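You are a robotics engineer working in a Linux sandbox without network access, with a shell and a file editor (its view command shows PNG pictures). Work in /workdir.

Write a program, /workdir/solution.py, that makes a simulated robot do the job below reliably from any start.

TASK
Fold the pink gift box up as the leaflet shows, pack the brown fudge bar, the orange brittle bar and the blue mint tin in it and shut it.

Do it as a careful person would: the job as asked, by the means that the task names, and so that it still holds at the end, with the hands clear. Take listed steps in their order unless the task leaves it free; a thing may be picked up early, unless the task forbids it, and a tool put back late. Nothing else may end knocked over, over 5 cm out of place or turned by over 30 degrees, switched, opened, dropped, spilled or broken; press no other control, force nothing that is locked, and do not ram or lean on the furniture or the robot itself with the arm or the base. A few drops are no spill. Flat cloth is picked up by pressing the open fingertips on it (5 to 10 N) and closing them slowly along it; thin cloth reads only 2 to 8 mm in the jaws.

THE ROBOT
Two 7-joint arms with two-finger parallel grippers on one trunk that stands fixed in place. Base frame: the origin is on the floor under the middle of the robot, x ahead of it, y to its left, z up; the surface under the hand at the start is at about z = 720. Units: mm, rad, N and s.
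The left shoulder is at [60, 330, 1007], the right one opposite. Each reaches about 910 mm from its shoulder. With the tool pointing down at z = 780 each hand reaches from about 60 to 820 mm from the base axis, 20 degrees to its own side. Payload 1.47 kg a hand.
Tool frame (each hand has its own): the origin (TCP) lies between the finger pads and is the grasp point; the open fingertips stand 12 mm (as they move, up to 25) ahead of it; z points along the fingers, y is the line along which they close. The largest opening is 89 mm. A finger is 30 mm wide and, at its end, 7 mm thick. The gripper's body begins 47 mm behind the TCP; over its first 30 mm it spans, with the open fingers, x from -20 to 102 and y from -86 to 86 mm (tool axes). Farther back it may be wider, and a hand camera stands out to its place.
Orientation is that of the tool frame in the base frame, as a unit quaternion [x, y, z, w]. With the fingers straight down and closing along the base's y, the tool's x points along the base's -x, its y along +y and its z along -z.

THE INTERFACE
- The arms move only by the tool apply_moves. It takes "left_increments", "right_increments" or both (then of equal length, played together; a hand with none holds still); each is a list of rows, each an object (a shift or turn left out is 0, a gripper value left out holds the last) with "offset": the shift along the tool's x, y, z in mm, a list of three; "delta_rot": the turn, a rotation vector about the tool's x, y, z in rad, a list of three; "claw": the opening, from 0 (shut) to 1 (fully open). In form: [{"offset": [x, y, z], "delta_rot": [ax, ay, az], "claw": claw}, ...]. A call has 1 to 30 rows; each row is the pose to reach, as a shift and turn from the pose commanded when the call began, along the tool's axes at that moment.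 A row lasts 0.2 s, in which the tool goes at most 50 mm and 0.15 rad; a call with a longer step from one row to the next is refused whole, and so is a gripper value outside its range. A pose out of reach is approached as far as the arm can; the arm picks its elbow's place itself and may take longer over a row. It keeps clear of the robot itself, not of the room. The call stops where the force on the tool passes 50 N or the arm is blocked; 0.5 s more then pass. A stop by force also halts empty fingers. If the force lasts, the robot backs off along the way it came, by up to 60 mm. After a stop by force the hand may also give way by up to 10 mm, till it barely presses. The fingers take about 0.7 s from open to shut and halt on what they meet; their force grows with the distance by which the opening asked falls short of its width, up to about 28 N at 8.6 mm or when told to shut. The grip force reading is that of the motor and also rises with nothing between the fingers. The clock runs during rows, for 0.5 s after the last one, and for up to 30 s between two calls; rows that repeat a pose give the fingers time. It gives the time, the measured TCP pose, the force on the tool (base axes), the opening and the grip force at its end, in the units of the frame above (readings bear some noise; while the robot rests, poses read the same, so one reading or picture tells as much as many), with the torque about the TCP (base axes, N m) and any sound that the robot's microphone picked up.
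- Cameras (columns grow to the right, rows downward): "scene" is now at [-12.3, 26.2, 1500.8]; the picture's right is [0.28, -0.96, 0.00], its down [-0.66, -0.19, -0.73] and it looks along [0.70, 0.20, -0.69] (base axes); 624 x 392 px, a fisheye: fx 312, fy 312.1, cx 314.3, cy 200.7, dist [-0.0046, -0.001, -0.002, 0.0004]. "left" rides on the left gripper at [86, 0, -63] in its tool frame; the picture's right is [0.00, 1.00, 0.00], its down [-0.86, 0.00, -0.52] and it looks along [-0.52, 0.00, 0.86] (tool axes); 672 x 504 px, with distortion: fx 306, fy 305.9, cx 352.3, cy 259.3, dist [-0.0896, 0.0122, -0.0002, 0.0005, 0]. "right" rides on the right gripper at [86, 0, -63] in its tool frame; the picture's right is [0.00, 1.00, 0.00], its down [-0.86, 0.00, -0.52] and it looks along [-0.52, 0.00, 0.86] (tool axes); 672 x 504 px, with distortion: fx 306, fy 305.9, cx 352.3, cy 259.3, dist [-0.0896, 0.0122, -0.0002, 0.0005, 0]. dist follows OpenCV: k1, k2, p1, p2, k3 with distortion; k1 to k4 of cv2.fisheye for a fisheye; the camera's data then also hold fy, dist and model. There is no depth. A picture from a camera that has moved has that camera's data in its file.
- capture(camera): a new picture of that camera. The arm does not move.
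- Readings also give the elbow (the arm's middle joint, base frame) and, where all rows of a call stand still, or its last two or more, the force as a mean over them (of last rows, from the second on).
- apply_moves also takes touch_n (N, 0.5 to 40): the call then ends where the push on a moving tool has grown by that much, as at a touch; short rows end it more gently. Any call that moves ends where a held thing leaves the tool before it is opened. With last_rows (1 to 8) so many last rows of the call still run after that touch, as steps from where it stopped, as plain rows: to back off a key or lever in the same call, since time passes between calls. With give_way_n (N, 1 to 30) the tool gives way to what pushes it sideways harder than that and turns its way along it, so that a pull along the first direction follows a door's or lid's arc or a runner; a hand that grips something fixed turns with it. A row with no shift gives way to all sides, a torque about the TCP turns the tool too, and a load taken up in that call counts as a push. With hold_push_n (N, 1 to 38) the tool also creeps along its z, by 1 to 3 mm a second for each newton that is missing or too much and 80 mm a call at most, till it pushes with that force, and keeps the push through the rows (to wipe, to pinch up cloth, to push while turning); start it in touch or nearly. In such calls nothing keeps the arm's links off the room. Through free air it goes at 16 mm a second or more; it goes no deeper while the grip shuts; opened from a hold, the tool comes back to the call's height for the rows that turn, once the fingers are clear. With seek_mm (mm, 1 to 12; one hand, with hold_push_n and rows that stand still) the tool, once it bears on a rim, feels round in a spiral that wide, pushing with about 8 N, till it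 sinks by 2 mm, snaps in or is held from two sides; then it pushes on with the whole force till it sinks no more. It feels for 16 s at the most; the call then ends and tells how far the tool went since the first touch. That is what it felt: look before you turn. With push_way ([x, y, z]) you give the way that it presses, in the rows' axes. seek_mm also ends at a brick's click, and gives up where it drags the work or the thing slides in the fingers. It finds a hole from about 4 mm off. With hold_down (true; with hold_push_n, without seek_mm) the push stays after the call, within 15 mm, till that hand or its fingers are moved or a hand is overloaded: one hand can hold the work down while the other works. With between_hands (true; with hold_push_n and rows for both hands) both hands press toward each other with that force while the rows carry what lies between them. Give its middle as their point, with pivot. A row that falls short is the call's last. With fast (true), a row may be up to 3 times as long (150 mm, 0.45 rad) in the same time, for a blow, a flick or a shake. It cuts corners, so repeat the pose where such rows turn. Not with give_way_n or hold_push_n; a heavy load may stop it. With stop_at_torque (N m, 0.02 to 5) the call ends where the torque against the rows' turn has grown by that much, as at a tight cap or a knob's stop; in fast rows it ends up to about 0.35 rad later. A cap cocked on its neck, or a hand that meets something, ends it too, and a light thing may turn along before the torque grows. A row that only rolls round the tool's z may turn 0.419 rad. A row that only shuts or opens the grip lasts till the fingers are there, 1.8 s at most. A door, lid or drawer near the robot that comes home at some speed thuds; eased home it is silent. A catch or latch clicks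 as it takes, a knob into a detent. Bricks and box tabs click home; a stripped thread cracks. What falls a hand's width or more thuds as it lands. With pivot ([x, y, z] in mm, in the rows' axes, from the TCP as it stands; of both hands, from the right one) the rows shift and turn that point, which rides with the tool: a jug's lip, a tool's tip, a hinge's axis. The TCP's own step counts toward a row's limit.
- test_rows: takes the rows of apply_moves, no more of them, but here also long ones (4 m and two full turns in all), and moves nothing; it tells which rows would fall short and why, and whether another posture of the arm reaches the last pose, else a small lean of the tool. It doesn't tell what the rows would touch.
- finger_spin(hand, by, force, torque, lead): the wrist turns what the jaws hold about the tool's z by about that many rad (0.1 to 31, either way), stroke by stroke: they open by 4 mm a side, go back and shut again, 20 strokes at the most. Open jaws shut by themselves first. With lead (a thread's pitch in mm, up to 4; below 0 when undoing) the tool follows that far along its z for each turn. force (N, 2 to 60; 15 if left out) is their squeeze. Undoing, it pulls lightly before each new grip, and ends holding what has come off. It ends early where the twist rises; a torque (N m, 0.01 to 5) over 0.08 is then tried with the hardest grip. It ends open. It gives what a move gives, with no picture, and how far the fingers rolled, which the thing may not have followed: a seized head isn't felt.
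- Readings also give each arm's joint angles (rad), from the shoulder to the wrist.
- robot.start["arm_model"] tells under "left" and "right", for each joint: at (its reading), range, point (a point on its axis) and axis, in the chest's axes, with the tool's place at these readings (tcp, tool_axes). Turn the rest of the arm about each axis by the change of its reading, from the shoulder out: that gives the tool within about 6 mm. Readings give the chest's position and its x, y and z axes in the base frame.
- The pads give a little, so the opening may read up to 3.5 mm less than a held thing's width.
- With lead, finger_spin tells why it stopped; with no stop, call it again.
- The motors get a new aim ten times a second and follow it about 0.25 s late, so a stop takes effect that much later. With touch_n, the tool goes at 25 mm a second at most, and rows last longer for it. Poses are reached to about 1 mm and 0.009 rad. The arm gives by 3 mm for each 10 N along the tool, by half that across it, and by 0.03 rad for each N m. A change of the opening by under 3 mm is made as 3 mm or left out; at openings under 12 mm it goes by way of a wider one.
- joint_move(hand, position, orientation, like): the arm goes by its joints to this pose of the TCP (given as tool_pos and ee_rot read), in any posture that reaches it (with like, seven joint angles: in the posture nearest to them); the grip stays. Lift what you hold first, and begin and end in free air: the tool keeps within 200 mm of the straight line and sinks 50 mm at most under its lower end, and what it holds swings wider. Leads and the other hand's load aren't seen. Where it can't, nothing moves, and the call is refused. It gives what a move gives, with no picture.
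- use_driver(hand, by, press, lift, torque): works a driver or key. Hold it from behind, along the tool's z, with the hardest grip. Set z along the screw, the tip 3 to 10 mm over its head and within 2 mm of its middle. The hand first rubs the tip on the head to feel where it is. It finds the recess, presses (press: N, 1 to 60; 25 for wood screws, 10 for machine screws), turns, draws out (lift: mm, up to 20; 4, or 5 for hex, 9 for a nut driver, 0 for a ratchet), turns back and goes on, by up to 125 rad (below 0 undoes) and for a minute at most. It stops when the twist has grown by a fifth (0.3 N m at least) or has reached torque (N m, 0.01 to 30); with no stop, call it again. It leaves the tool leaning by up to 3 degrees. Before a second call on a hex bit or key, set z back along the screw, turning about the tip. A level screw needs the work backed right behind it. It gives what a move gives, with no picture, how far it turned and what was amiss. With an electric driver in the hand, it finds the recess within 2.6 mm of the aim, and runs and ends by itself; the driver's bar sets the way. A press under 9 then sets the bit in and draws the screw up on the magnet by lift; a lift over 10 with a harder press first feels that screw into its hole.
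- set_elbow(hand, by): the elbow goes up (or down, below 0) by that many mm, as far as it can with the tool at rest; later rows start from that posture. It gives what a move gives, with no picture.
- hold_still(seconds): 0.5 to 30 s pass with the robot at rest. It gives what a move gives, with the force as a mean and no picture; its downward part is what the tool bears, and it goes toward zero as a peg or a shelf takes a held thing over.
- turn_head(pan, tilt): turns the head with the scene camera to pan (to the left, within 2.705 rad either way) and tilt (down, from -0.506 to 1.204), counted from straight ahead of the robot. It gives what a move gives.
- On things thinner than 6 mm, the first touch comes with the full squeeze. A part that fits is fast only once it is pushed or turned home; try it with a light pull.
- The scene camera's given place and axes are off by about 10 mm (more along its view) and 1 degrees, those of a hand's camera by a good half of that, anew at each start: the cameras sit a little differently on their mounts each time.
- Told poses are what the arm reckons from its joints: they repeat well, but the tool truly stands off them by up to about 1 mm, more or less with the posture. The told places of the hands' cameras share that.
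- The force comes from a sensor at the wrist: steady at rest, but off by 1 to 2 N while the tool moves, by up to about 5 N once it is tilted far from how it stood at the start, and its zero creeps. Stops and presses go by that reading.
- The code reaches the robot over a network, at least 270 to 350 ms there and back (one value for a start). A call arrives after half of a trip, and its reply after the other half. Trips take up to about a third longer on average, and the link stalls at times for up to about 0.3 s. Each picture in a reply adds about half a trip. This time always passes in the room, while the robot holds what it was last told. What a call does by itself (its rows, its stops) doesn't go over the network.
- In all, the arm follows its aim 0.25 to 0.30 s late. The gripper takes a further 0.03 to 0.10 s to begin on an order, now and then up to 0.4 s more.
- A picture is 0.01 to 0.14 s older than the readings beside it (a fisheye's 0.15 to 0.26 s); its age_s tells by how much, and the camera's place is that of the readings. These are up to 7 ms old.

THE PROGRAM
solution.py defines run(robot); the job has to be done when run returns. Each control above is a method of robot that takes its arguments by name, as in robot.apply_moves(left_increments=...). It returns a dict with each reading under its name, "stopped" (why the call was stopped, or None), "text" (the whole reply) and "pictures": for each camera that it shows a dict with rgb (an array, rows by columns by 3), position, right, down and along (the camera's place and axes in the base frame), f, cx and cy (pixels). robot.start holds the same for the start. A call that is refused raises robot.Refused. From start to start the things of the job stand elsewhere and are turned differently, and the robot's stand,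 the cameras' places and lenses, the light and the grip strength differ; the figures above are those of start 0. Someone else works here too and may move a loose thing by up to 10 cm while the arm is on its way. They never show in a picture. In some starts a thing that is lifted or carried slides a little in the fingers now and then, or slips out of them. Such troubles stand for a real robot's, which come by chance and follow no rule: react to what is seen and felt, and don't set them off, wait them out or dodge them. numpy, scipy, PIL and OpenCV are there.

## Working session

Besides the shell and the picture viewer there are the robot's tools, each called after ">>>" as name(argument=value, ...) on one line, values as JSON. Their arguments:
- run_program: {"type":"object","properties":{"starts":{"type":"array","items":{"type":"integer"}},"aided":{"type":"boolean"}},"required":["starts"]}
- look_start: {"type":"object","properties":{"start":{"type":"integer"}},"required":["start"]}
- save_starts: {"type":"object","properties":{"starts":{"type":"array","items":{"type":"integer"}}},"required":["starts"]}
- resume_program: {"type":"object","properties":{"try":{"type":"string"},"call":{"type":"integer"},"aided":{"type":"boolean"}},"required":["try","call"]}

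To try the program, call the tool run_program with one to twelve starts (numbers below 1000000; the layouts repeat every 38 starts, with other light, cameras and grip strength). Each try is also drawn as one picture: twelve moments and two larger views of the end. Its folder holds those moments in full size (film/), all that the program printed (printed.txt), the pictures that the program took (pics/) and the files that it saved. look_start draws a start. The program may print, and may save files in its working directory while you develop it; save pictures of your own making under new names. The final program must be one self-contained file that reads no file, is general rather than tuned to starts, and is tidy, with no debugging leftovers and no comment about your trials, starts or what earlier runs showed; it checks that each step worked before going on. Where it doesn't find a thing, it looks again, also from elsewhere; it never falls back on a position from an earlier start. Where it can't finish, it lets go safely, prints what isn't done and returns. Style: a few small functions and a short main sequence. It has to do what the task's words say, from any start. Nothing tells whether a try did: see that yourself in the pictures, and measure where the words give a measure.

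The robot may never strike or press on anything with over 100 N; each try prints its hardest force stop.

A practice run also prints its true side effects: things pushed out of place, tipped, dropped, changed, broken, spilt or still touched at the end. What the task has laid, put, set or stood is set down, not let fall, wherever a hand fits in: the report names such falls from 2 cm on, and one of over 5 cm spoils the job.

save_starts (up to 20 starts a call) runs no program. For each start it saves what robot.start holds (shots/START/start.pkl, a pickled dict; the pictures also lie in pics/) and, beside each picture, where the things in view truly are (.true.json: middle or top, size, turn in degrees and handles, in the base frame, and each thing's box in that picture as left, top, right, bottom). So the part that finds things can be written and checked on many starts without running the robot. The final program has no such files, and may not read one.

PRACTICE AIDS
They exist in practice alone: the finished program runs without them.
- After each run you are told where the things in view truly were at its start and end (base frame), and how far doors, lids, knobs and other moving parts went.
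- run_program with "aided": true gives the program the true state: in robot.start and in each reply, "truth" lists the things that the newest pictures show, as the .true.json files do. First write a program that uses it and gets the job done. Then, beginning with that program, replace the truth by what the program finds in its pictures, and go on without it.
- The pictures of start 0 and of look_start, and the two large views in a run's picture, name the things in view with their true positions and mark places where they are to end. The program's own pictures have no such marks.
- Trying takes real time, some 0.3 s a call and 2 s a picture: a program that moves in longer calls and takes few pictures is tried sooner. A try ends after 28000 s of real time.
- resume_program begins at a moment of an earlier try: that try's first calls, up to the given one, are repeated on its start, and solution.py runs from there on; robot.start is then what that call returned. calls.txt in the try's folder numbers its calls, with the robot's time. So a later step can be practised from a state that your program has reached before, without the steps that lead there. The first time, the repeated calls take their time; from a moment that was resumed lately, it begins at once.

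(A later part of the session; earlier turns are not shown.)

>>> run_program(starts=[100,101,102,103,104,105,106,107,108,109,110,111])

```text
start 100: the program ran to its end; ended at 1047 s after 449 calls; force stops 0; side effects: none; picture: runs/062_start100/film.png
truly, at the start (base frame, mm): pink gift box middle [647.0, 259.0, 721.0], turned 26.0 degrees; brown fudge bar middle [418.0, 158.0, 728.0], turned 13.0 degrees; pink gift box inside top [646.0, 260.0, 723.0], turned 26.0 degrees; orange brittle bar middle [565.0, -5.0, 728.0], turned 38.0 degrees; blue mint tin middle [822.0, 20.0, 728.0], turned 161.0 degrees; pink gift box left lid wing middle [500.0, 353.0, 721.0], turned to 0.0 degrees (shut 90.0, open 0.0); pink gift box lid flap middle [553.0, 451.0, 721.0], turned to 0.0 degrees (shut 90.0, open 0.0); pink gift box left back ear middle [523.0, 282.0, 721.0], turned to 0.0 degrees (shut 90.0, open 0.0); pink gift box lid middle [582.0, 391.0, 721.0], turned to 0.0 degrees (shut 90.0, open 0.0); pink gift box back wall middle [614.0, 327.0, 721.0], turned to 0.0 degrees (shut 90.0, open 0.0); pink gift box left side middle [556.0, 214.0, 721.0], turned to -0.0 degrees (shut 90.0, open 0.0); pink gift box right lid wing middle [663.0, 433.0, 721.0], turned to 0.0 degrees (shut 90.0, open 0.0); pink gift box right back ear middle [704.0, 371.0, 721.0], turned to 0.0 degrees (shut 90.0, open 0.0); pink gift box left front ear middle [590.0, 145.0, 721.0], turned to -0.0 degrees (shut 90.0, open 0.0); pink gift box right side middle [738.0, 303.0, 721.0], turned to -0.0 degrees (shut 90.0, open 0.0); pink gift box front wall middle [681.0, 190.0, 721.0], turned to -0.0 degrees (shut 90.0, open 0.0)
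truly, at the end (base frame, mm): pink gift box middle [553.0, 98.0, 722.0], turned 6.0 degrees; brown fudge bar middle [343.0, 300.0, 728.0], turned 0.0 degrees; pink gift box inside top [552.0, 100.0, 723.0], turned 6.0 degrees; orange brittle bar middle [673.0, -89.0, 728.0], turned 30.0 degrees; blue mint tin middle [822.0, 20.0, 728.0], turned 161.0 degrees; pink gift box left lid wing middle [447.0, 237.0, 722.0], turned to 0.1 degrees (shut 90.0, open 0.0); pink gift box left back ear middle [488.0, 146.0, 741.0], turned to 87.1 degrees (shut 90.0, open 0.0); pink gift box lid flap middle [531.0, 311.0, 722.0], turned to 0.0 degrees (shut 90.0, open 0.0); pink gift box lid middle [538.0, 244.0, 721.0], turned to 0.0 degrees (shut 90.0, open 0.0); pink gift box left side middle [472.0, 90.0, 741.0], turned to 90.8 degrees (shut 90.0, open 0.0); pink gift box back wall middle [545.0, 174.0, 722.0], turned to -0.0 degrees (shut 90.0, open 0.0); pink gift box right lid wing middle [612.0, 254.0, 735.0], turned to 100.2 degrees (shut 90.0, open 0.0); pink gift box right back ear middle [606.0, 159.0, 741.0], turned to 84.5 degrees (shut 90.0, open 0.0); pink gift box wall top middle [558.0, 45.0, 761.0], turned to 80.7 degrees (shut 90.0, open 0.0); pink gift box left front ear middle [501.0, 39.0, 741.0], turned to 89.5 degrees (shut 90.0, open 0.0); pink gift box inner wall middle [558.0, 48.0, 742.0], turned to 98.1 degrees (shut 90.0, open 0.0)
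truly, parts that move: pink gift box left lid wing turns from 90 (shut) to 0 (open) degrees: 0 at the start, 0 to 0.1 on the way, 0.1 at the end; pink gift box lid flap turns from 90 (shut) to 0 (open) degrees: 0 at the start, 0 to 0 on the way, 0 at the end; pink gift box left back ear turns from 90 (shut) to 0 (open) degrees: 0 at the start, -72.2 to 156 on the way, 87.1 at the end; pink gift box lid turns from 90 (shut) to 0 (open) degrees: 0 at the start, 0 to 0.2 on the way, 0 at the end; pink gift box back wall turns from 90 (shut) to 0 (open) degrees: 0 at the start, -0.3 to 0 on the way, -0 at the end; pink gift box left side turns from 90 (shut) to 0 (open) degrees: -0 at the start, -0 to 158.5 on the way, 90.8 at the end; pink gift box right lid wing turns from 90 (shut) to 0 (open) degrees: 0 at the start, 0 to 169.8 on the way, 100.2 at the end; pink gift box right back ear turns from 90 (shut) to 0 (open) degrees: 0 at the start, -76.3 to 152 on the way, 84.5 at the end
Trying again to fold the near wing in: stopped in row 4 (right hand): the arm was blocked; the commanded pose is now the measured one
Trying again to fold the near wing in: stopped in row 4 (right hand): the arm was blocked; the commanded pose is now the measured one
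Trying again to fold the near wing in: stopped in row 4 (right hand): the arm was blocked; the commanded pose is now the measured one
Trying again to fold the near wing in: stopped in row 4 (right hand): the arm was blocked; the commanded pose is now the measured one
Stopped: could not fold the near wing in. Not done: fold the wings and the flap in; raise the back wall and the lid; pack the sweets; shut the box.

start 101: the program ran to its end; ended at 1075 s after 496 calls; force stops 0; side effects: none; picture: runs/062_start101/film.png
truly, at the start (base frame, mm): pink gift box middle [506.0, -73.0, 721.0], turned 39.0 degrees; brown fudge bar middle [315.0, -75.0, 728.0], turned -168.0 degrees; pink gift box inside top [505.0, -71.0, 723.0], turned 39.0 degrees; orange brittle bar middle [456.0, -262.0, 728.0], turned -98.0 degrees; blue mint tin middle [830.0, -199.0, 728.0], turned -49.0 degrees; pink gift box lid middle [413.0, 42.0, 721.0], turned to 0.0 degrees (shut 90.0, open 0.0); pink gift box lid flap middle [371.0, 93.0, 721.0], turned to 0.0 degrees (shut 90.0, open 0.0); pink gift box left lid wing middle [341.0, -14.0, 721.0], turned to 0.0 degrees (shut 90.0, open 0.0); pink gift box back wall middle [458.0, -13.0, 721.0], turned to 0.0 degrees (shut 90.0, open 0.0); pink gift box right lid wing middle [482.0, 101.0, 721.0], turned to 0.0 degrees (shut 90.0, open 0.0); pink gift box left back ear middle [380.0, -77.0, 721.0], turned to 0.0 degrees (shut 90.0, open 0.0); pink gift box right back ear middle [537.0, 50.0, 721.0], turned to 0.0 degrees (shut 90.0, open 0.0); pink gift box left front ear middle [476.0, -196.0, 721.0], turned to -0.0 degrees (shut 90.0, open 0.0); pink gift box left side middle [427.0, -136.0, 721.0],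 turned to -0.0 degrees (shut 90.0, open 0.0); pink gift box right side middle [584.0, -9.0, 721.0], turned to -0.0 degrees (shut 90.0, open 0.0); pink gift box front wall middle [554.0, -132.0, 721.0], turned to -0.0 degrees (shut 90.0, open 0.0)
truly, at the end (base frame, mm): pink gift box inside top [534.0, -1.0, 723.0], turned 0.0 degrees; pink gift box wall top middle [534.0, -56.0, 761.0], turned to 80.8 degrees (shut 90.0, open 0.0); pink gift box front wall middle [534.0, -59.0, 741.0], turned to 89.3 degrees (shut 90.0, open 0.0); pink gift box back wall middle [534.0, 55.0, 741.0], turned to 86.7 degrees (shut 90.0, open 0.0); pink gift box lid flap middle [534.0, -48.0, 746.0], turned to 86.1 degrees (shut 90.0, open 0.0); pink gift box inner wall middle [534.0, -52.0, 742.0], turned to 98.0 degrees (shut 90.0, open 0.0); pink gift box left lid wing middle [457.0, 3.0, 747.0], turned to 92.6 degrees (shut 90.0, open 0.0); pink gift box left side middle [453.0, -2.0, 741.0], turned to 90.9 degrees (shut 90.0, open 0.0); pink gift box lid middle [534.0, 5.0, 761.0], turned to 93.1 degrees (shut 90.0, open 0.0)
truly, parts that move: pink gift box lid turns from 90 (shut) to 0 (open) degrees: 0 at the start, 0 to 93.1 on the way, 93.1 at the end; pink gift box lid flap turns from 90 (shut) to 0 (open) degrees: 0 at the start, 0 to 114.3 on the way, 86.1 at the end; pink gift box left lid wing turns from 90 (shut) to 0 (open) degrees: 0 at the start, 0 to 156.7 on the way, 92.6 at the end; pink gift box back wall turns from 90 (shut) to 0 (open) degrees: 0 at the start, -0.4 to 90.9 on the way, 86.7 at the end; pink gift box right lid wing turns from 90 (shut) to 0 (open) degrees: 0 at the start, 0 to 170 on the way, 100.6 at the end; pink gift box left back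 ear turns from 90 (shut) to 0 (open) degrees: 0 at the start, -73.5 to 154.2 on the way, 89.3 at the end; pink gift box right back ear turns from 90 (shut) to 0 (open) degrees: 0 at the start, -77.3 to 154.3 on the way, 89.3 at the end; pink gift box left front ear turns from 90 (shut) to 0 (open) degrees: -0 at the start, -73.6 to 154.7 on the way, 89.5 at the end
The box is folded, packed and shut.

start 102: the program ran to its end; ended at 1120 s after 500 calls; force stops 0; side effects: none; picture: runs/062_start102/film.png
truly, at the start (base frame, mm): pink gift box middle [537.0, -226.0, 721.0], turned -89.0 degrees; brown fudge bar middle [451.0, 111.0, 728.0], turned 57.0 degrees; pink gift box inside top [538.0, -226.0, 723.0], turned -89.0 degrees; orange brittle bar middle [390.0, -347.0, 728.0], turned -56.0 degrees; blue mint tin middle [735.0, -403.0, 728.0], turned -77.0 degrees; pink gift box right front ear middle [460.0, -328.0, 721.0], turned to -0.0 degrees (shut 90.0, open 0.0); pink gift box right side middle [538.0, -328.0, 721.0], turned to -0.0 degrees (shut 90.0, open 0.0); pink gift box wall top middle [437.0, -228.0, 721.0], turned to -0.0 degrees (shut 90.0, open 0.0); pink gift box front wall middle [460.0, -227.0, 721.0], turned to -0.0 degrees (shut 90.0, open 0.0); pink gift box inner wall middle [415.0, -228.0, 721.0], turned to 0.0 degrees (shut 90.0, open 0.0); pink gift box right back ear middle [613.0, -326.0, 721.0], turned to 0.0 degrees (shut 90.0, open 0.0); pink gift box left side middle [535.0, -125.0, 721.0], turned to -0.0 degrees (shut 90.0, open 0.0); pink gift box left front ear middle [458.0, -126.0, 721.0], turned to -0.0 degrees (shut 90.0, open 0.0); pink gift box back wall middle [613.0, -225.0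, 721.0], turned to 0.0 degrees (shut 90.0, open 0.0); pink gift box right lid wing middle [687.0, -315.0, 721.0], turned to 0.0 degrees (shut 90.0, open 0.0); pink gift box left back ear middle [611.0, -125.0, 721.0], turned to 0.0 degrees (shut 90.0, open 0.0)
truly, at the end (base frame, mm): pink gift box inside top [547.0, -23.0, 723.0], turned -179.0 degrees; pink gift box back wall middle [548.0, -79.0, 741.0], turned to 86.7 degrees (shut 90.0, open 0.0); pink gift box right lid wing middle [471.0, -27.0, 747.0], turned to 93.0 degrees (shut 90.0, open 0.0); pink gift box right side middle [466.0, -23.0, 741.0], turned to 90.9 degrees (shut 90.0, open 0.0); pink gift box wall top middle [547.0, 32.0, 761.0], turned to 80.8 degrees (shut 90.0, open 0.0); pink gift box lid middle [548.0, -29.0, 761.0], turned to 93.0 degrees (shut 90.0, open 0.0); pink gift box front wall middle [547.0, 35.0, 741.0], turned to 89.3 degrees (shut 90.0, open 0.0); pink gift box inner wall middle [547.0, 28.0, 742.0], turned to 98.0 degrees (shut 90.0, open 0.0); pink gift box lid flap middle [547.0, 24.0, 746.0], turned to 86.2 degrees (shut 90.0, open 0.0)
truly, parts that move: pink gift box right front ear turns from 90 (shut) to 0 (open) degrees: -0 at the start, -74.5 to 154.1 on the way, 89.5 at the end; pink gift box right side turns from 90 (shut) to 0 (open) degrees: -0 at the start, -0 to 159.2 on the way, 90.9 at the end; pink gift box wall top turns from 90 (shut) to 0 (open) degrees: -0 at the start, -0 to 98.6 on the way, 80.8 at the end; pink gift box front wall turns from 90 (shut) to 0 (open) degrees: -0 at the start, -0 to 90.8 on the way, 89.3 at the end; pink gift box inner wall turns from 90 (shut) to 0 (open) degrees: 0 at the start, 0 to 108.2 on the way, 98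 at the end; pink gift box right back ear turns from 90 (shut) to 0 (open) degrees: 0 at the start, -74.4 to 156.5 on the way, 89.3 at the end; pink gift box left side turns from 90 (shut) to 0 (open) degrees: -0 at the start, -0 to 159.8 on the way, 90.8 at the end; pink gift box left front ear turns from 90 (shut) to 0 (open) degrees: -0 at the start, -76.4 to 155.7 on the way, 89.5 at the end
The box is folded, packed and shut.

start 103: the program ran to its end; ended at 1224 s after 560 calls; force stops 0; side effects: none; picture: runs/062_start103/film.png
truly, at the start (base frame, mm): pink gift box middle [528.0, -295.0, 721.0], turned -6.0 degrees; brown fudge bar middle [364.0, -129.0, 728.0], turned -119.0 degrees; pink gift box inside top [528.0, -293.0, 723.0], turned -6.0 degrees; orange brittle bar middle [442.0, -9.0, 728.0], turned 63.0 degrees; blue mint tin middle [709.0, -194.0, 728.0], turned -14.0 degrees; pink gift box left front ear middle [420.0, -362.0, 721.0], turned to -0.0 degrees (shut 90.0, open 0.0); pink gift box left side middle [427.0, -285.0, 721.0], turned to -0.0 degrees (shut 90.0, open 0.0); pink gift box front wall middle [521.0, -371.0, 721.0], turned to -0.0 degrees (shut 90.0, open 0.0); pink gift box wall top middle [518.0, -394.0, 721.0], turned to -0.0 degrees (shut 90.0, open 0.0); pink gift box inner wall middle [516.0, -416.0, 721.0], turned to 0.0 degrees (shut 90.0, open 0.0); pink gift box left back ear middle [435.0, -210.0, 721.0], turned to 0.0 degrees (shut 90.0, open 0.0); pink gift box back wall middle [536.0, -219.0, 721.0], turned to 0.0 degrees (shut 90.0, open 0.0); pink gift box right front ear middle [621.0, -382.0, 721.0], turned to -0.0 degrees (shut 90.0, open 0.0); pink gift box right side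 middle [629.0, -305.0, 721.0], turned to -0.0 degrees (shut 90.0, open 0.0); pink gift box left lid wing middle [452.0, -137.0, 721.0], turned to 0.0 degrees (shut 90.0, open 0.0); pink gift box lid middle [543.0, -148.0, 721.0], turned to 0.0 degrees (shut 90.0, open 0.0)
truly, at the end (base frame, mm): pink gift box inside top [533.0, -72.0, 723.0], turned 12.0 degrees; pink gift box wall top middle [544.0, -126.0, 761.0], turned to 80.8 degrees (shut 90.0, open 0.0); pink gift box left side middle [454.0, -91.0, 741.0], turned to 90.9 degrees (shut 90.0, open 0.0); pink gift box left lid wing middle [458.0, -84.0, 744.0], turned to 94.4 degrees (shut 90.0, open 0.0); pink gift box front wall middle [545.0, -129.0, 741.0], turned to 89.3 degrees (shut 90.0, open 0.0); pink gift box inner wall middle [544.0, -122.0, 742.0], turned to 98.0 degrees (shut 90.0, open 0.0); pink gift box lid flap middle [543.0, -118.0, 741.0], turned to 84.0 degrees (shut 90.0, open 0.0); pink gift box lid middle [532.0, -67.0, 758.0], turned to 95.4 degrees (shut 90.0, open 0.0); pink gift box back wall middle [521.0, -17.0, 741.0], turned to 87.0 degrees (shut 90.0, open 0.0); pink gift box right side middle [613.0, -56.0, 741.0], turned to 90.5 degrees (shut 90.0, open 0.0)
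truly, parts that move: pink gift box left front ear turns from 90 (shut) to 0 (open) degrees: -0 at the start, -74 to 154.5 on the way, 89.5 at the end; pink gift box left side turns from 90 (shut) to 0 (open) degrees: -0 at the start, -0 to 159 on the way, 90.9 at the end; pink gift box front wall turns from 90 (shut) to 0 (open) degrees: -0 at the start, -0 to 90.8 on the way, 89.3 at the end; pink gift box wall top turns from 90 (shut) to 0 (open) degrees: -0 at the start, -0 to 98.6 on the way, 80.8 at the end; pink gift box inner wall turns from 90 (shut) to 0 (open) degrees: 0 at the start, 0 to 108.8 on the way, 98 at the end; pink gift box left back ear turns from 90 (shut) to 0 (open) degrees: 0 at the start, -74 to 155.5 on the way, 89.3 at the end; pink gift box back wall turns from 90 (shut) to 0 (open) degrees: 0 at the start, -0.4 to 91 on the way, 87 at the end; pink gift box right front ear turns from 90 (shut) to 0 (open) degrees: -0 at the start, -77.3 to 153.4 on the way, 89.5 at the end
Trying again to pack the fudge bar: the fudge bar was not gripped
Trying again to pack the fudge bar: the fudge bar was not gripped
The box is folded, packed and shut.

start 104: the program ran to its end; ended at 1018 s after 481 calls; force stops 0; side effects: none; picture: runs/062_start104/film.png
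truly, at the start (base frame, mm): pink gift box middle [530.0, -164.0, 721.0], turned -29.0 degrees; brown fudge bar middle [285.0, -105.0, 728.0], turned 62.0 degrees; pink gift box inside top [531.0, -163.0, 723.0], turned -29.0 degrees; orange brittle bar middle [345.0, -356.0, 728.0], turned -106.0 degrees; blue mint tin middle [668.0, -275.0, 728.0], turned 89.0 degrees; pink gift box left back ear middle [479.0, -49.0, 721.0], turned to 0.0 degrees (shut 90.0, open 0.0); pink gift box left side middle [442.0, -115.0, 721.0], turned to -0.0 degrees (shut 90.0, open 0.0); pink gift box left lid wing middle [524.0, 11.0, 721.0], turned to 0.0 degrees (shut 90.0, open 0.0); pink gift box back wall middle [568.0, -98.0, 721.0], turned to 0.0 degrees (shut 90.0, open 0.0); pink gift box lid middle [603.0, -36.0, 721.0], turned to 0.0 degrees (shut 90.0, open 0.0); pink gift box left front ear middle [404.0, -182.0, 721.0], turned to -0.0 degrees (shut 90.0, open 0.0); pink gift box inner wall middle [470.0, -270.0, 721.0], turned to 0.0 degrees (shut 90.0, open 0.0); pink gift box lid flap middle [635.0, 22.0, 721.0], turned to 0.0 degrees (shut 90.0, open 0.0); pink gift box wall top middle [482.0, -251.0, 721.0], turned to -0.0 degrees (shut 90.0, open 0.0); pink gift box front wall middle [493.0, -231.0, 721.0], turned to -0.0 degrees (shut 90.0, open 0.0); pink gift box right front ear middle [580.0, -281.0, 721.0], turned to -0.0 degrees (shut 90.0, open 0.0)
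truly, at the end (base frame, mm): pink gift box inside top [533.0, -36.0, 723.0], turned 10.0 degrees; pink gift box wall top middle [542.0, -91.0, 761.0], turned to 80.7 degrees (shut 90.0, open 0.0); pink gift box left lid wing middle [457.0, -46.0, 747.0], turned to 95.2 degrees (shut 90.0, open 0.0); pink gift box left side middle [453.0, -51.0, 741.0], turned to 90.8 degrees (shut 90.0, open 0.0); pink gift box front wall middle [542.0, -94.0, 741.0], turned to 89.3 degrees (shut 90.0, open 0.0); pink gift box lid flap middle [540.0, -83.0, 746.0], turned to 86.2 degrees (shut 90.0, open 0.0); pink gift box inner wall middle [541.0, -87.0, 742.0], turned to 98.1 degrees (shut 90.0, open 0.0); pink gift box lid middle [532.0, -31.0, 761.0], turned to 93.0 degrees (shut 90.0, open 0.0); pink gift box back wall middle [523.0, 19.0, 741.0], turned to 86.7 degrees (shut 90.0, open 0.0)
truly, parts that move: pink gift box left back ear turns from 90 (shut) to 0 (open) degrees: 0 at the start, -73.5 to 153.9 on the way, 89.3 at the end; pink gift box left side turns from 90 (shut) to 0 (open) degrees: -0 at the start, -0 to 158.9 on the way, 90.8 at the end; pink gift box left lid wing turns from 90 (shut) to 0 (open) degrees: 0 at the start, 0 to 160.7 on the way, 95.2 at the end; pink gift box back wall turns from 90 (shut) to 0 (open) degrees: 0 at the start, -0.3 to 91.1 on the way, 86.7 at the end; pink gift box lid turns from 90 (shut) to 0 (open) degrees: 0 at the start, 0 to 93 on the way, 93 at the end; pink gift box left front ear turns from 90 (shut) to 0 (open) degrees: -0 at the start, -73.6 to 152.4 on the way, 89.5 at the end; pink gift box inner wall turns from 90 (shut) to 0 (open) degrees: 0 at the start, 0 to 108.4 on the way, 98.1 at the end; pink gift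 box lid flap turns from 90 (shut) to 0 (open) degrees: 0 at the start, 0 to 116.1 on the way, 86.2 at the end
The box is folded, packed and shut.

start 105: the program ran to its end; ended at 1589 s after 712 calls; force stops 0; side effects: none; picture: runs/062_start105/film.png
truly, at the start (base frame, mm): pink gift box middle [552.0, -246.0, 721.0], turned -50.0 degrees; brown fudge bar middle [440.0, 80.0, 728.0], turned 11.0 degrees; pink gift box inside top [553.0, -245.0, 723.0], turned -50.0 degrees; orange brittle bar middle [351.0, -233.0, 728.0], turned 47.0 degrees; blue mint tin middle [766.0, -290.0, 728.0], turned 174.0 degrees; pink gift box inner wall middle [458.0, -324.0, 721.0], turned to 0.0 degrees (shut 90.0, open 0.0); pink gift box right front ear middle [557.0, -373.0, 721.0], turned to -0.0 degrees (shut 90.0, open 0.0); pink gift box wall top middle [476.0, -309.0, 721.0], turned to -0.0 degrees (shut 90.0, open 0.0); pink gift box front wall middle [493.0, -295.0, 721.0], turned to -0.0 degrees (shut 90.0, open 0.0); pink gift box left back ear middle [546.0, -120.0, 721.0], turned to 0.0 degrees (shut 90.0, open 0.0); pink gift box left lid wing middle [609.0, -80.0, 721.0], turned to 0.0 degrees (shut 90.0, open 0.0); pink gift box left side middle [487.0, -168.0, 721.0], turned to -0.0 degrees (shut 90.0, open 0.0); pink gift box right side middle [617.0, -324.0, 721.0], turned to -0.0 degrees (shut 90.0, open 0.0); pink gift box left front ear middle [428.0, -218.0, 721.0], turned to -0.0 degrees (shut 90.0, open 0.0); pink gift box lid middle [665.0, -152.0, 721.0], turned to 0.0 degrees (shut 90.0, open 0.0); pink gift box back wall middle [611.0, -197.0, 721.0], turned to 0.0 degrees (shut 90.0, open 0.0)
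truly, at the end (base frame, mm): pink gift box middle [477.0, -202.0, 722.0], turned -10.0 degrees; brown fudge bar middle [701.0, 99.0, 728.0], turned -30.0 degrees; pink gift box inside top [477.0, -200.0, 723.0], turned -10.0 degrees; orange brittle bar middle [340.0, -400.0, 728.0], turned 0.0 degrees; blue mint tin middle [753.0, -281.0, 746.0], turned 163.0 degrees; pink gift box left front ear middle [364.0, -261.0, 722.0], turned to 0.0 degrees (shut 90.0, open 0.0); pink gift box front wall middle [464.0, -277.0, 722.0], turned to -0.0 degrees (shut 90.0, open 0.0); pink gift box wall top middle [460.0, -300.0, 722.0], turned to 0.0 degrees (shut 90.0, open 0.0); pink gift box inner wall middle [456.0, -322.0, 722.0], turned to 0.0 degrees (shut 90.0, open 0.0); pink gift box left side middle [377.0, -184.0, 722.0], turned to -0.0 degrees (shut 90.0, open 0.0); pink gift box left back ear middle [390.0, -110.0, 722.0], turned to 0.0 degrees (shut 90.0, open 0.0); pink gift box right front ear middle [563.0, -295.0, 722.0], turned to 0.0 degrees (shut 90.0, open 0.0); pink gift box back wall middle [490.0, -127.0, 722.0], turned to -0.0 degrees (shut 90.0, open 0.0); pink gift box right side middle [576.0, -219.0, 722.0], turned to 0.0 degrees (shut 90.0, open 0.0); pink gift box right back ear middle [589.0, -145.0, 722.0], turned to 0.0 degrees (shut 90.0, open 0.0); pink gift box left lid wing middle [413.0, -39.0, 722.0], turned to 0.0 degrees (shut 90.0, open 0.0)
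truly, parts that move: pink gift box inner wall turns from 90 (shut) to 0 (open) degrees: 0 at the start, 0 to 0 on the way, 0 at the end; pink gift box right front ear turns from 90 (shut) to 0 (open) degrees: -0 at the start, -0 to -0 on the way, 0 at the end; pink gift box wall top turns from 90 (shut) to 0 (open) degrees: -0 at the start, -0 to -0 on the way, 0 at the end; pink gift box front wall turns from 90 (shut) to 0 (open) degrees: -0 at the start, -0 to -0 on the way, -0 at the end; pink gift box left back ear turns from 90 (shut) to 0 (open) degrees: 0 at the start, 0 to 0 on the way, 0 at the end; pink gift box left lid wing turns from 90 (shut) to 0 (open) degrees: 0 at the start, 0 to 0 on the way, 0 at the end; pink gift box left side turns from 90 (shut) to 0 (open) degrees: -0 at the start, -0 to -0 on the way, -0 at the end; pink gift box right side turns from 90 (shut) to 0 (open) degrees: -0 at the start, -0 to -0 on the way, 0 at the end
Trying again to lay the blank ready: the mint tin was not found
Trying again to lay the blank ready: the mint tin was not found
Trying again to lay the blank ready: the mint tin was not found
Trying again to lay the blank ready: the mint tin was not found
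Trying again to lay the blank ready: the mint tin was not found
Trying again to lay the blank ready: the mint tin was not found
Trying again to lay the blank ready: the mint tin was not found
Trying again to lay the blank ready: the mint tin was not found
Trying again to lay the blank ready: the mint tin was not found
Trying again to lay the blank ready: the mint tin was not found
Trying again to lay the blank ready: the mint tin was not found
Trying again to lay the blank ready: the mint tin was not found
Trying again to lay the blank ready: the mint tin was not found
Trying again to lay the blank ready: the mint tin was not found
Trying again to lay the blank ready: the mint tin was not found
Trying again to lay the blank ready: the mint tin was not found
Trying again to lay the blank ready: the mint tin was not found
Trying again to lay the blank ready: the mint tin was not found
Trying again to lay the blank ready: the mint tin was not found
Trying again to lay the blank ready: the mint tin was not found
Trying again to lay the blank ready: the mint tin was not found
Trying again to lay the blank ready: the mint tin was not found
Trying again to lay the blank ready: the mint tin was not found
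Trying again to lay the blank ready: the mint tin was not found
Trying again to lay the blank ready: the mint tin was not found
Trying again to lay the blank ready: the mint tin was not found
Trying again to lay the blank ready: the mint tin was not found
Trying again to lay the blank ready: the mint tin was not found
Trying again to lay the blank ready: the mint tin was not found
Stopped: could not lay the blank ready. Not done: lay the blank ready; fold the sides up; fold the ears in; lock the front wall; fold the wings and the flap in; raise the back wall and the lid; pack the sweets; shut the box.

start 106: the program ran to its end; ended at 1371 s after 633 calls; force stops 0; side effects: none; picture: runs/062_start106/film.png
truly, at the start (base frame, mm): pink gift box middle [518.0, -189.0, 721.0], turned 93.0 degrees; brown fudge bar middle [374.0, -1.0, 728.0], turned 174.0 degrees; pink gift box inside top [516.0, -189.0, 723.0], turned 93.0 degrees; orange brittle bar middle [376.0, 84.0, 728.0], turned -26.0 degrees; blue mint tin middle [848.0, -132.0, 728.0], turned -86.0 degrees; pink gift box lid flap middle [304.0, -201.0, 721.0], turned to 0.0 degrees (shut 90.0, open 0.0); pink gift box lid middle [371.0, -198.0, 721.0], turned to 0.0 degrees (shut 90.0, open 0.0); pink gift box left lid wing middle [374.0, -289.0, 721.0], turned to 0.0 degrees (shut 90.0, open 0.0); pink gift box right lid wing middle [363.0, -107.0, 721.0], turned to 0.0 degrees (shut 90.0, open 0.0); pink gift box back wall middle [442.0, -193.0, 721.0], turned to 0.0 degrees (shut 90.0, open 0.0); pink gift box left back ear middle [448.0, -294.0, 721.0], turned to 0.0 degrees (shut 90.0, open 0.0); pink gift box right back ear middle [437.0, -93.0, 721.0], turned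 to 0.0 degrees (shut 90.0, open 0.0); pink gift box left side middle [524.0, -290.0, 721.0], turned to -0.0 degrees (shut 90.0, open 0.0); pink gift box right side middle [512.0, -88.0, 721.0], turned to -0.0 degrees (shut 90.0, open 0.0); pink gift box right front ear middle [589.0, -84.0, 721.0], turned to -0.0 degrees (shut 90.0, open 0.0); pink gift box front wall middle [594.0, -185.0, 721.0], turned to -0.0 degrees (shut 90.0, open 0.0)
truly, at the end (base frame, mm): pink gift box inside top [547.0, -28.0, 723.0], turned 174.0 degrees; pink gift box back wall middle [542.0, -83.0, 741.0], turned to 86.8 degrees (shut 90.0, open 0.0); pink gift box right lid wing middle [471.0, -23.0, 746.0], turned to 92.2 degrees (shut 90.0, open 0.0); pink gift box lid middle [547.0, -33.0, 760.0], turned to 93.7 degrees (shut 90.0, open 0.0); pink gift box right side middle [467.0, -18.0, 741.0], turned to 90.8 degrees (shut 90.0, open 0.0); pink gift box wall top middle [553.0, 27.0, 761.0], turned to 80.8 degrees (shut 90.0, open 0.0); pink gift box front wall middle [553.0, 31.0, 741.0], turned to 89.3 degrees (shut 90.0, open 0.0); pink gift box inner wall middle [552.0, 24.0, 742.0], turned to 98.1 degrees (shut 90.0, open 0.0); pink gift box lid flap middle [552.0, 19.0, 744.0], turned to 85.6 degrees (shut 90.0, open 0.0)
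truly, parts that move: pink gift box lid flap turns from 90 (shut) to 0 (open) degrees: 0 at the start, 0 to 115 on the way, 85.6 at the end; pink gift box lid turns from 90 (shut) to 0 (open) degrees: 0 at the start, 0 to 93.7 on the way, 93.7 at the end; pink gift box left lid wing turns from 90 (shut) to 0 (open) degrees: 0 at the start, 0 to 169.3 on the way, 100.2 at the end; pink gift box right lid wing turns from 90 (shut) to 0 (open) degrees: 0 at the start, 0 to 156 on the way, 92.2 at the end; pink gift box back wall turns from 90 (shut) to 0 (open) degrees: 0 at the start, -0.4 to 91.1 on the way, 86.8 at the end; pink gift box left back ear turns from 90 (shut) to 0 (open) degrees: 0 at the start, -77.1 to 150.9 on the way, 89.3 at the end; pink gift box right back ear turns from 90 (shut) to 0 (open) degrees: 0 at the start, -72.6 to 156 on the way, 89.3 at the end; pink gift box left side turns from 90 (shut) to 0 (open) degrees: -0 at the start, -0 to 160 on the way, 90.4 at the end
Trying again to lay the blank ready: the fudge bar has moved
Trying again to pack the fudge bar: the fudge bar slipped out
Trying again to pack the mint tin: stopped (right hand): the held thing left the tool; the commanded pose is now the measured one
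The box is folded, packed and shut.

start 107: the program ran to its end; ended at 1065 s after 486 calls; force stops 0; side effects: none; picture: runs/062_start107/film.png
truly, at the start (base frame, mm): pink gift box middle [539.0, -9.0, 721.0], turned -31.0 degrees; brown fudge bar middle [339.0, -250.0, 728.0], turned 128.0 degrees; pink gift box inside top [540.0, -7.0, 723.0], turned -31.0 degrees; orange brittle bar middle [343.0, -20.0, 728.0], turned 133.0 degrees; blue mint tin middle [853.0, -360.0, 728.0], turned -132.0 degrees; pink gift box left back ear middle [492.0, 108.0, 721.0], turned to 0.0 degrees (shut 90.0, open 0.0); pink gift box left side middle [452.0, 43.0, 721.0], turned to -0.0 degrees (shut 90.0, open 0.0); pink gift box left lid wing middle [538.0, 166.0, 721.0], turned to 0.0 degrees (shut 90.0, open 0.0); pink gift box left front ear middle [413.0, -23.0, 721.0], turned to -0.0 degrees (shut 90.0, open 0.0); pink gift box back wall middle [578.0, 57.0, 721.0], turned to 0.0 degrees (shut 90.0, open 0.0); pink gift box lid middle [615.0, 117.0, 721.0], turned to 0.0 degrees (shut 90.0, open 0.0); pink gift box front wall middle [500.0, -74.0, 721.0], turned to -0.0 degrees (shut 90.0, open 0.0); pink gift box wall top middle [488.0, -94.0, 721.0], turned to -0.0 degrees (shut 90.0, open 0.0); pink gift box inner wall middle [476.0, -113.0, 721.0], turned to 0.0 degrees (shut 90.0, open 0.0); pink gift box lid flap middle [649.0, 174.0, 721.0], turned to 0.0 degrees (shut 90.0, open 0.0); pink gift box right back ear middle [664.0, 4.0, 721.0], turned to 0.0 degrees (shut 90.0, open 0.0)
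truly, at the end (base frame, mm): pink gift box inside top [541.0, -9.0, 723.0], turned -2.0 degrees; pink gift box wall top middle [539.0, -64.0, 761.0], turned to 80.8 degrees (shut 90.0, open 0.0); pink gift box front wall middle [539.0, -67.0, 741.0], turned to 89.3 degrees (shut 90.0, open 0.0); pink gift box lid flap middle [539.0, -56.0, 746.0], turned to 86.4 degrees (shut 90.0, open 0.0); pink gift box inner wall middle [539.0, -60.0, 742.0], turned to 98.0 degrees (shut 90.0, open 0.0); pink gift box back wall middle [542.0, 47.0, 741.0], turned to 86.7 degrees (shut 90.0, open 0.0); pink gift box left lid wing middle [465.0, -4.0, 747.0], turned to 94.6 degrees (shut 90.0, open 0.0); pink gift box left side middle [459.0, -8.0, 741.0], turned to 90.9 degrees (shut 90.0, open 0.0); pink gift box lid middle [541.0, -3.0, 761.0], turned to 92.8 degrees (shut 90.0, open 0.0)
truly, parts that move: pink gift box left back ear turns from 90 (shut) to 0 (open) degrees: 0 at the start, -73.9 to 154.6 on the way, 89.3 at the end; pink gift box left side turns from 90 (shut) to 0 (open) degrees: -0 at the start, -0 to 159 on the way, 90.9 at the end; pink gift box left lid wing turns from 90 (shut) to 0 (open) degrees: 0 at the start, 0 to 160.1 on the way, 94.6 at the end; pink gift box left front ear turns from 90 (shut) to 0 (open) degrees: -0 at the start, -73.9 to 156.2 on the way, 89.5 at the end; pink gift box back wall turns from 90 (shut) to 0 (open) degrees: 0 at the start, -0.4 to 91 on the way, 86.7 at the end; pink gift box lid turns from 90 (shut) to 0 (open) degrees: 0 at the start, 0 to 92.8 on the way, 92.8 at the end; pink gift box front wall turns from 90 (shut) to 0 (open) degrees: -0 at the start, -0 to 90.8 on the way, 89.3 at the end; pink gift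 box wall top turns from 90 (shut) to 0 (open) degrees: -0 at the start, -0 to 98.7 on the way, 80.8 at the end
The box is folded, packed and shut.

start 108: the program ran to its end; ended at 1093 s after 503 calls; force stops 0; side effects: none; picture: runs/062_start108/film.png
truly, at the start (base frame, mm): pink gift box middle [626.0, -96.0, 721.0], turned -176.0 degrees; brown fudge bar middle [355.0, -79.0, 728.0], turned -38.0 degrees; pink gift box inside top [626.0, -97.0, 723.0], turned -176.0 degrees; orange brittle bar middle [351.0, -347.0, 728.0], turned -12.0 degrees; blue mint tin middle [789.0, -421.0, 728.0], turned -147.0 degrees; pink gift box right back ear middle [531.0, -178.0, 721.0], turned to 0.0 degrees (shut 90.0, open 0.0); pink gift box right lid wing middle [546.0, -251.0, 721.0], turned to 0.0 degrees (shut 90.0, open 0.0); pink gift box right front ear middle [520.0, -25.0, 721.0], turned to -0.0 degrees (shut 90.0, open 0.0); pink gift box right side middle [525.0, -103.0, 721.0], turned to -0.0 degrees (shut 90.0, open 0.0); pink gift box inner wall middle [618.0, 26.0, 721.0], turned to 0.0 degrees (shut 90.0, open 0.0); pink gift box wall top middle [619.0, 3.0, 721.0], turned to -0.0 degrees (shut 90.0, open 0.0); pink gift box front wall middle [621.0, -20.0, 721.0], turned to -0.0 degrees (shut 90.0, open 0.0); pink gift box lid middle [636.0, -243.0, 721.0], turned to 0.0 degrees (shut 90.0, open 0.0); pink gift box back wall middle [631.0, -172.0, 721.0], turned to 0.0 degrees (shut 90.0, open 0.0); pink gift box lid flap middle [641.0, -309.0, 721.0], turned to 0.0 degrees (shut 90.0, open 0.0)
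truly, at the end (base frame, mm): pink gift box inside top [551.0, -30.0, 723.0], turned -179.0 degrees; pink gift box back wall middle [552.0, -86.0, 741.0], turned to 86.8 degrees (shut 90.0, open 0.0); pink gift box right lid wing middle [475.0, -34.0, 746.0], turned to 92.1 degrees (shut 90.0, open 0.0); pink gift box right side middle [470.0, -29.0, 741.0], turned to 90.9 degrees (shut 90.0, open 0.0); pink gift box lid middle [551.0, -35.0, 760.0], turned to 93.6 degrees (shut 90.0, open 0.0); pink gift box wall top middle [550.0, 26.0, 761.0], turned to 80.8 degrees (shut 90.0, open 0.0); pink gift box front wall middle [550.0, 29.0, 741.0], turned to 89.3 degrees (shut 90.0, open 0.0); pink gift box inner wall middle [550.0, 22.0, 742.0], turned to 98.0 degrees (shut 90.0, open 0.0); pink gift box lid flap middle [550.0, 17.0, 745.0], turned to 85.7 degrees (shut 90.0, open 0.0)
truly, parts that move: pink gift box right back ear turns from 90 (shut) to 0 (open) degrees: 0 at the start, -72 to 154.8 on the way, 89.3 at the end; pink gift box right lid wing turns from 90 (shut) to 0 (open) degrees: 0 at the start, 0 to 155.8 on the way, 92.1 at the end; pink gift box right front ear turns from 90 (shut) to 0 (open) degrees: -0 at the start, -72 to 156.1 on the way, 89.5 at the end; pink gift box right side turns from 90 (shut) to 0 (open) degrees: -0 at the start, -0 to 158.4 on the way, 90.9 at the end; pink gift box inner wall turns from 90 (shut) to 0 (open) degrees: 0 at the start, 0 to 108.2 on the way, 98 at the end; pink gift box wall top turns from 90 (shut) to 0 (open) degrees: -0 at the start, -0 to 98.6 on the way, 80.8 at the end; pink gift box front wall turns from 90 (shut) to 0 (open) degrees: -0 at the start, -0 to 90.8 on the way, 89.3 at the end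; pink gift box lid turns from 90 (shut) to 0 (open) degrees: 0 at the start, 0 to 93.6 on the way, 93.6 at the end
Trying again to pack the fudge bar: the fudge bar slipped out
The box is folded, packed and shut.

start 109: the program ran to its end; ended at 1513 s after 660 calls; force stops 0; side effects: none; picture: runs/062_start109/film.png
truly, at the start (base frame, mm): pink gift box middle [532.0, -515.0, 721.0], turned -37.0 degrees; brown fudge bar middle [334.0, -277.0, 728.0], turned 3.0 degrees; pink gift box inside top [533.0, -514.0, 723.0], turned -37.0 degrees; orange brittle bar middle [324.0, -433.0, 728.0], turned 172.0 degrees; blue mint tin middle [734.0, -469.0, 728.0], turned 101.0 degrees; pink gift box left front ear middle [405.0, -517.0, 721.0], turned to -0.0 degrees (shut 90.0, open 0.0); pink gift box left side middle [451.0, -455.0, 721.0], turned to -0.0 degrees (shut 90.0, open 0.0); pink gift box left back ear middle [497.0, -394.0, 721.0], turned to 0.0 degrees (shut 90.0, open 0.0); pink gift box front wall middle [487.0, -576.0, 721.0], turned to -0.0 degrees (shut 90.0, open 0.0); pink gift box wall top middle [473.0, -595.0, 721.0], turned to -0.0 degrees (shut 90.0, open 0.0); pink gift box inner wall middle [459.0, -613.0, 721.0], turned to 0.0 degrees (shut 90.0, open 0.0); pink gift box back wall middle [578.0, -454.0, 721.0], turned to 0.0 degrees (shut 90.0, open 0.0); pink gift box left lid wing middle [549.0, -341.0, 721.0], turned to 0.0 degrees (shut 90.0, open 0.0); pink gift box right front ear middle [567.0, -638.0, 721.0], turned to -0.0 degrees (shut 90.0, open 0.0); pink gift box lid middle [621.0, -397.0, 721.0], turned to 0.0 degrees (shut 90.0, open 0.0); pink gift box right side middle [613.0, -576.0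, 721.0], turned to -0.0 degrees (shut 90.0, open 0.0)
truly, at the end (base frame, mm): pink gift box middle [525.0, -119.0, 722.0], turned 173.0 degrees; brown fudge bar middle [791.0, -29.0, 728.0], turned 30.0 degrees; pink gift box inside top [525.0, -121.0, 723.0], turned 173.0 degrees; orange brittle bar middle [320.0, -550.0, 728.0], turned 150.0 degrees; blue mint tin middle [842.0, -361.0, 732.0], turned 99.0 degrees; pink gift box right lid wing middle [417.0, -257.0, 722.0], turned to 0.2 degrees (shut 90.0, open 0.0); pink gift box right back ear middle [460.0, -166.0, 741.0], turned to 86.9 degrees (shut 90.0, open 0.0); pink gift box lid middle [507.0, -265.0, 721.0], turned to 0.0 degrees (shut 90.0, open 0.0); pink gift box lid flap middle [500.0, -331.0, 722.0], turned to 0.1 degrees (shut 90.0, open 0.0); pink gift box right side middle [444.0, -110.0, 741.0], turned to 90.8 degrees (shut 90.0, open 0.0); pink gift box back wall middle [516.0, -195.0, 722.0], turned to -0.1 degrees (shut 90.0, open 0.0); pink gift box left lid wing middle [581.0, -277.0, 735.0], turned to 100.1 degrees (shut 90.0, open 0.0); pink gift box left back ear middle [577.0, -181.0, 741.0], turned to 84.7 degrees (shut 90.0, open 0.0); pink gift box wall top middle [531.0, -66.0, 761.0], turned to 80.6 degrees (shut 90.0, open 0.0); pink gift box inner wall middle [531.0, -70.0, 742.0], turned to 98.2 degrees (shut 90.0, open 0.0); pink gift box front wall middle [532.0, -63.0, 741.0], turned to 89.3 degrees (shut 90.0, open 0.0)
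truly, parts that move: pink gift box left front ear turns from 90 (shut) to 0 (open) degrees: -0 at the start, -77.2 to 153.2 on the way, 89.5 at the end; pink gift box left side turns from 90 (shut) to 0 (open) degrees: -0 at the start, -0 to 160 on the way, 90.8 at the end; pink gift box left back ear turns from 90 (shut) to 0 (open) degrees: 0 at the start, -77.1 to 152.3 on the way, 84.7 at the end; pink gift box front wall turns from 90 (shut) to 0 (open) degrees: -0 at the start, -0 to 90.8 on the way, 89.3 at the end; pink gift box wall top turns from 90 (shut) to 0 (open) degrees: -0 at the start, -0 to 98.5 on the way, 80.6 at the end; pink gift box inner wall turns from 90 (shut) to 0 (open) degrees: 0 at the start, 0 to 109.5 on the way, 98.2 at the end; pink gift box back wall turns from 90 (shut) to 0 (open) degrees: 0 at the start, -0.3 to 0 on the way, -0.1 at the end; pink gift box left lid wing turns from 90 (shut) to 0 (open) degrees: 0 at the start, 0 to 169.2 on the way, 100.1 at the end
Trying again to lay the blank ready: stopped (right hand): the held thing left the tool; the commanded pose is now the measured one
Trying again to fold the near wing in: stopped in row 4 (left hand): the arm was blocked; the commanded pose is now the measured one
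Trying again to fold the near wing in: stopped in row 4 (left hand): the arm was blocked; the commanded pose is now the measured one
Trying again to fold the near wing in: stopped in row 4 (left hand): the arm was blocked; the commanded pose is now the measured one
Trying again to fold the near wing in: stopped in row 4 (left hand): the arm was blocked; the commanded pose is now the measured one
Stopped: could not fold the near wing in. Not done: fold the wings and the flap in; raise the back wall and the lid; pack the sweets; shut the box.

start 110: the program ran to its end; ended at 1098 s after 508 calls; force stops 0; side effects: none; picture: runs/062_start110/film.png
truly, at the start (base frame, mm): pink gift box middle [603.0, 43.0, 721.0], turned 1.0 degrees; brown fudge bar middle [372.0, 67.0, 728.0], turned -7.0 degrees; pink gift box inside top [603.0, 45.0, 723.0], turned 1.0 degrees; orange brittle bar middle [417.0, -177.0, 728.0], turned 66.0 degrees; blue mint tin middle [778.0, -258.0, 728.0], turned 65.0 degrees; pink gift box left back ear middle [502.0, 117.0, 721.0], turned to 0.0 degrees (shut 90.0, open 0.0); pink gift box left lid wing middle [511.0, 192.0, 721.0], turned to 0.0 degrees (shut 90.0, open 0.0); pink gift box back wall middle [603.0, 119.0, 721.0], turned to 0.0 degrees (shut 90.0, open 0.0); pink gift box left side middle [502.0, 42.0, 721.0], turned to -0.0 degrees (shut 90.0, open 0.0); pink gift box lid middle [602.0, 190.0, 721.0], turned to 0.0 degrees (shut 90.0, open 0.0); pink gift box lid flap middle [601.0, 257.0, 721.0], turned to 0.0 degrees (shut 90.0, open 0.0); pink gift box left front ear middle [503.0, -35.0, 721.0], turned to -0.0 degrees (shut 90.0, open 0.0); pink gift box right lid wing middle [693.0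, 193.0, 721.0], turned to 0.0 degrees (shut 90.0, open 0.0); pink gift box right back ear middle [704.0, 119.0, 721.0], turned to 0.0 degrees (shut 90.0, open 0.0); pink gift box front wall middle [604.0, -33.0, 721.0], turned to -0.0 degrees (shut 90.0, open 0.0); pink gift box right side middle [705.0, 44.0, 721.0], turned to -0.0 degrees (shut 90.0, open 0.0)
truly, at the end (base frame, mm): pink gift box inside top [551.0, 24.0, 723.0], turned 1.0 degrees; pink gift box back wall middle [550.0, 81.0, 741.0], turned to 86.7 degrees (shut 90.0, open 0.0); pink gift box left lid wing middle [475.0, 26.0, 747.0], turned to 93.5 degrees (shut 90.0, open 0.0); pink gift box left side middle [470.0, 21.0, 741.0], turned to 90.8 degrees (shut 90.0, open 0.0); pink gift box wall top middle [552.0, -31.0, 761.0], turned to 80.8 degrees (shut 90.0, open 0.0); pink gift box lid middle [551.0, 30.0, 761.0], turned to 92.3 degrees (shut 90.0, open 0.0); pink gift box front wall middle [552.0, -34.0, 741.0], turned to 89.3 degrees (shut 90.0, open 0.0); pink gift box lid flap middle [552.0, -22.0, 747.0], turned to 86.7 degrees (shut 90.0, open 0.0); pink gift box inner wall middle [552.0, -27.0, 742.0], turned to 98.1 degrees (shut 90.0, open 0.0)
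truly, parts that move: pink gift box left back ear turns from 90 (shut) to 0 (open) degrees: 0 at the start, -73.2 to 155.8 on the way, 89.3 at the end; pink gift box left lid wing turns from 90 (shut) to 0 (open) degrees: 0 at the start, 0 to 158.1 on the way, 93.5 at the end; pink gift box back wall turns from 90 (shut) to 0 (open) degrees: 0 at the start, -0.3 to 90.9 on the way, 86.7 at the end; pink gift box left side turns from 90 (shut) to 0 (open) degrees: -0 at the start, -0 to 158.8 on the way, 90.8 at the end; pink gift box lid turns from 90 (shut) to 0 (open) degrees: 0 at the start, 0 to 92.3 on the way, 92.3 at the end; pink gift box lid flap turns from 90 (shut) to 0 (open) degrees: 0 at the start, 0 to 114.1 on the way, 86.7 at the end; pink gift box left front ear turns from 90 (shut) to 0 (open) degrees: -0 at the start, -73.2 to 155 on the way, 89.5 at the end; pink gift box right lid wing turns from 90 (shut) to 0 (open) degrees: 0 at the start, 0 to 169.3 on the way, 100 at the end
The box is folded, packed and shut.

start 111: the program ran to its end; ended at 1472 s after 641 calls; force stops 0; side effects: none; picture: runs/062_start111/film.png
truly, at the start (base frame, mm): pink gift box middle [562.0, -52.0, 721.0], turned 108.0 degrees; brown fudge bar middle [335.0, -3.0, 728.0], turned 72.0 degrees; pink gift box inside top [560.0, -52.0, 723.0], turned 108.0 degrees; orange brittle bar middle [291.0, -133.0, 728.0], turned -175.0 degrees; blue mint tin middle [754.0, -129.0, 728.0], turned 100.0 degrees; pink gift box right back ear middle [459.0, 21.0, 721.0], turned to 0.0 degrees (shut 90.0, open 0.0); pink gift box right side middle [531.0, 45.0, 721.0], turned to 0.0 degrees (shut 90.0, open 0.0); pink gift box right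 lid wing middle [391.0, -10.0, 721.0], turned to 0.0 degrees (shut 90.0, open 0.0); pink gift box right front ear middle [605.0, 68.0, 721.0], turned to -0.0 degrees (shut 90.0, open 0.0); pink gift box left lid wing middle [446.0, -184.0, 721.0], turned to 0.0 degrees (shut 90.0, open 0.0); pink gift box lid flap middle [358.0, -116.0, 721.0], turned to 0.0 degrees (shut 90.0, open 0.0); pink gift box back wall middle [489.0, -75.0, 721.0], turned to 0.0 degrees (shut 90.0, open 0.0); pink gift box left back ear middle [520.0, -171.0, 721.0], turned to 0.0 degrees (shut 90.0, open 0.0); pink gift box lid middle [421.0, -96.0, 721.0], turned to 0.0 degrees (shut 90.0, open 0.0); pink gift box front wall middle [634.0, -29.0, 721.0], turned to -0.0 degrees (shut 90.0, open 0.0); pink gift box wall top middle [656.0, -22.0, 721.0], turned to -0.0 degrees (shut 90.0, open 0.0)
truly, at the end (base frame, mm): pink gift box inside top [557.0, -34.0, 723.0], turned 176.0 degrees; pink gift box back wall middle [554.0, -90.0, 741.0], turned to 86.7 degrees (shut 90.0, open 0.0); pink gift box right lid wing middle [481.0, -32.0, 747.0], turned to 95.0 degrees (shut 90.0, open 0.0); pink gift box right side middle [476.0, -27.0, 741.0], turned to 90.9 degrees (shut 90.0, open 0.0); pink gift box lid middle [557.0, -39.0, 761.0], turned to 93.2 degrees (shut 90.0, open 0.0); pink gift box wall top middle [561.0, 21.0, 761.0], turned to 80.7 degrees (shut 90.0, open 0.0); pink gift box front wall middle [561.0, 25.0, 741.0], turned to 89.3 degrees (shut 90.0, open 0.0); pink gift box inner wall middle [561.0, 18.0, 742.0], turned to 98.1 degrees (shut 90.0, open 0.0); pink gift box lid flap middle [560.0, 13.0, 745.0], turned to 86.1 degrees (shut 90.0, open 0.0)
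truly, parts that move: pink gift box right back ear turns from 90 (shut) to 0 (open) degrees: 0 at the start, -72.3 to 154.3 on the way, 89.3 at the end; pink gift box right side turns from 90 (shut) to 0 (open) degrees: 0 at the start, 0 to 158.5 on the way, 90.9 at the end; pink gift box right lid wing turns from 90 (shut) to 0 (open) degrees: 0 at the start, 0 to 159.9 on the way, 95 at the end; pink gift box right front ear turns from 90 (shut) to 0 (open) degrees: -0 at the start, -72.4 to 154.8 on the way, 89.5 at the end; pink gift box left lid wing turns from 90 (shut) to 0 (open) degrees: 0 at the start, 0 to 169.1 on the way, 100 at the end; pink gift box lid flap turns from 90 (shut) to 0 (open) degrees: 0 at the start, 0 to 113.5 on the way, 86.1 at the end; pink gift box back wall turns from 90 (shut) to 0 (open) degrees: 0 at the start, -0.2 to 91.1 on the way, 86.7 at the end; pink gift box left back ear turns from 90 (shut) to 0 (open) degrees: 0 at the start, -77.2 to 153.7 on the way, 89.3 at the end
The box is folded, packed and shut.
```

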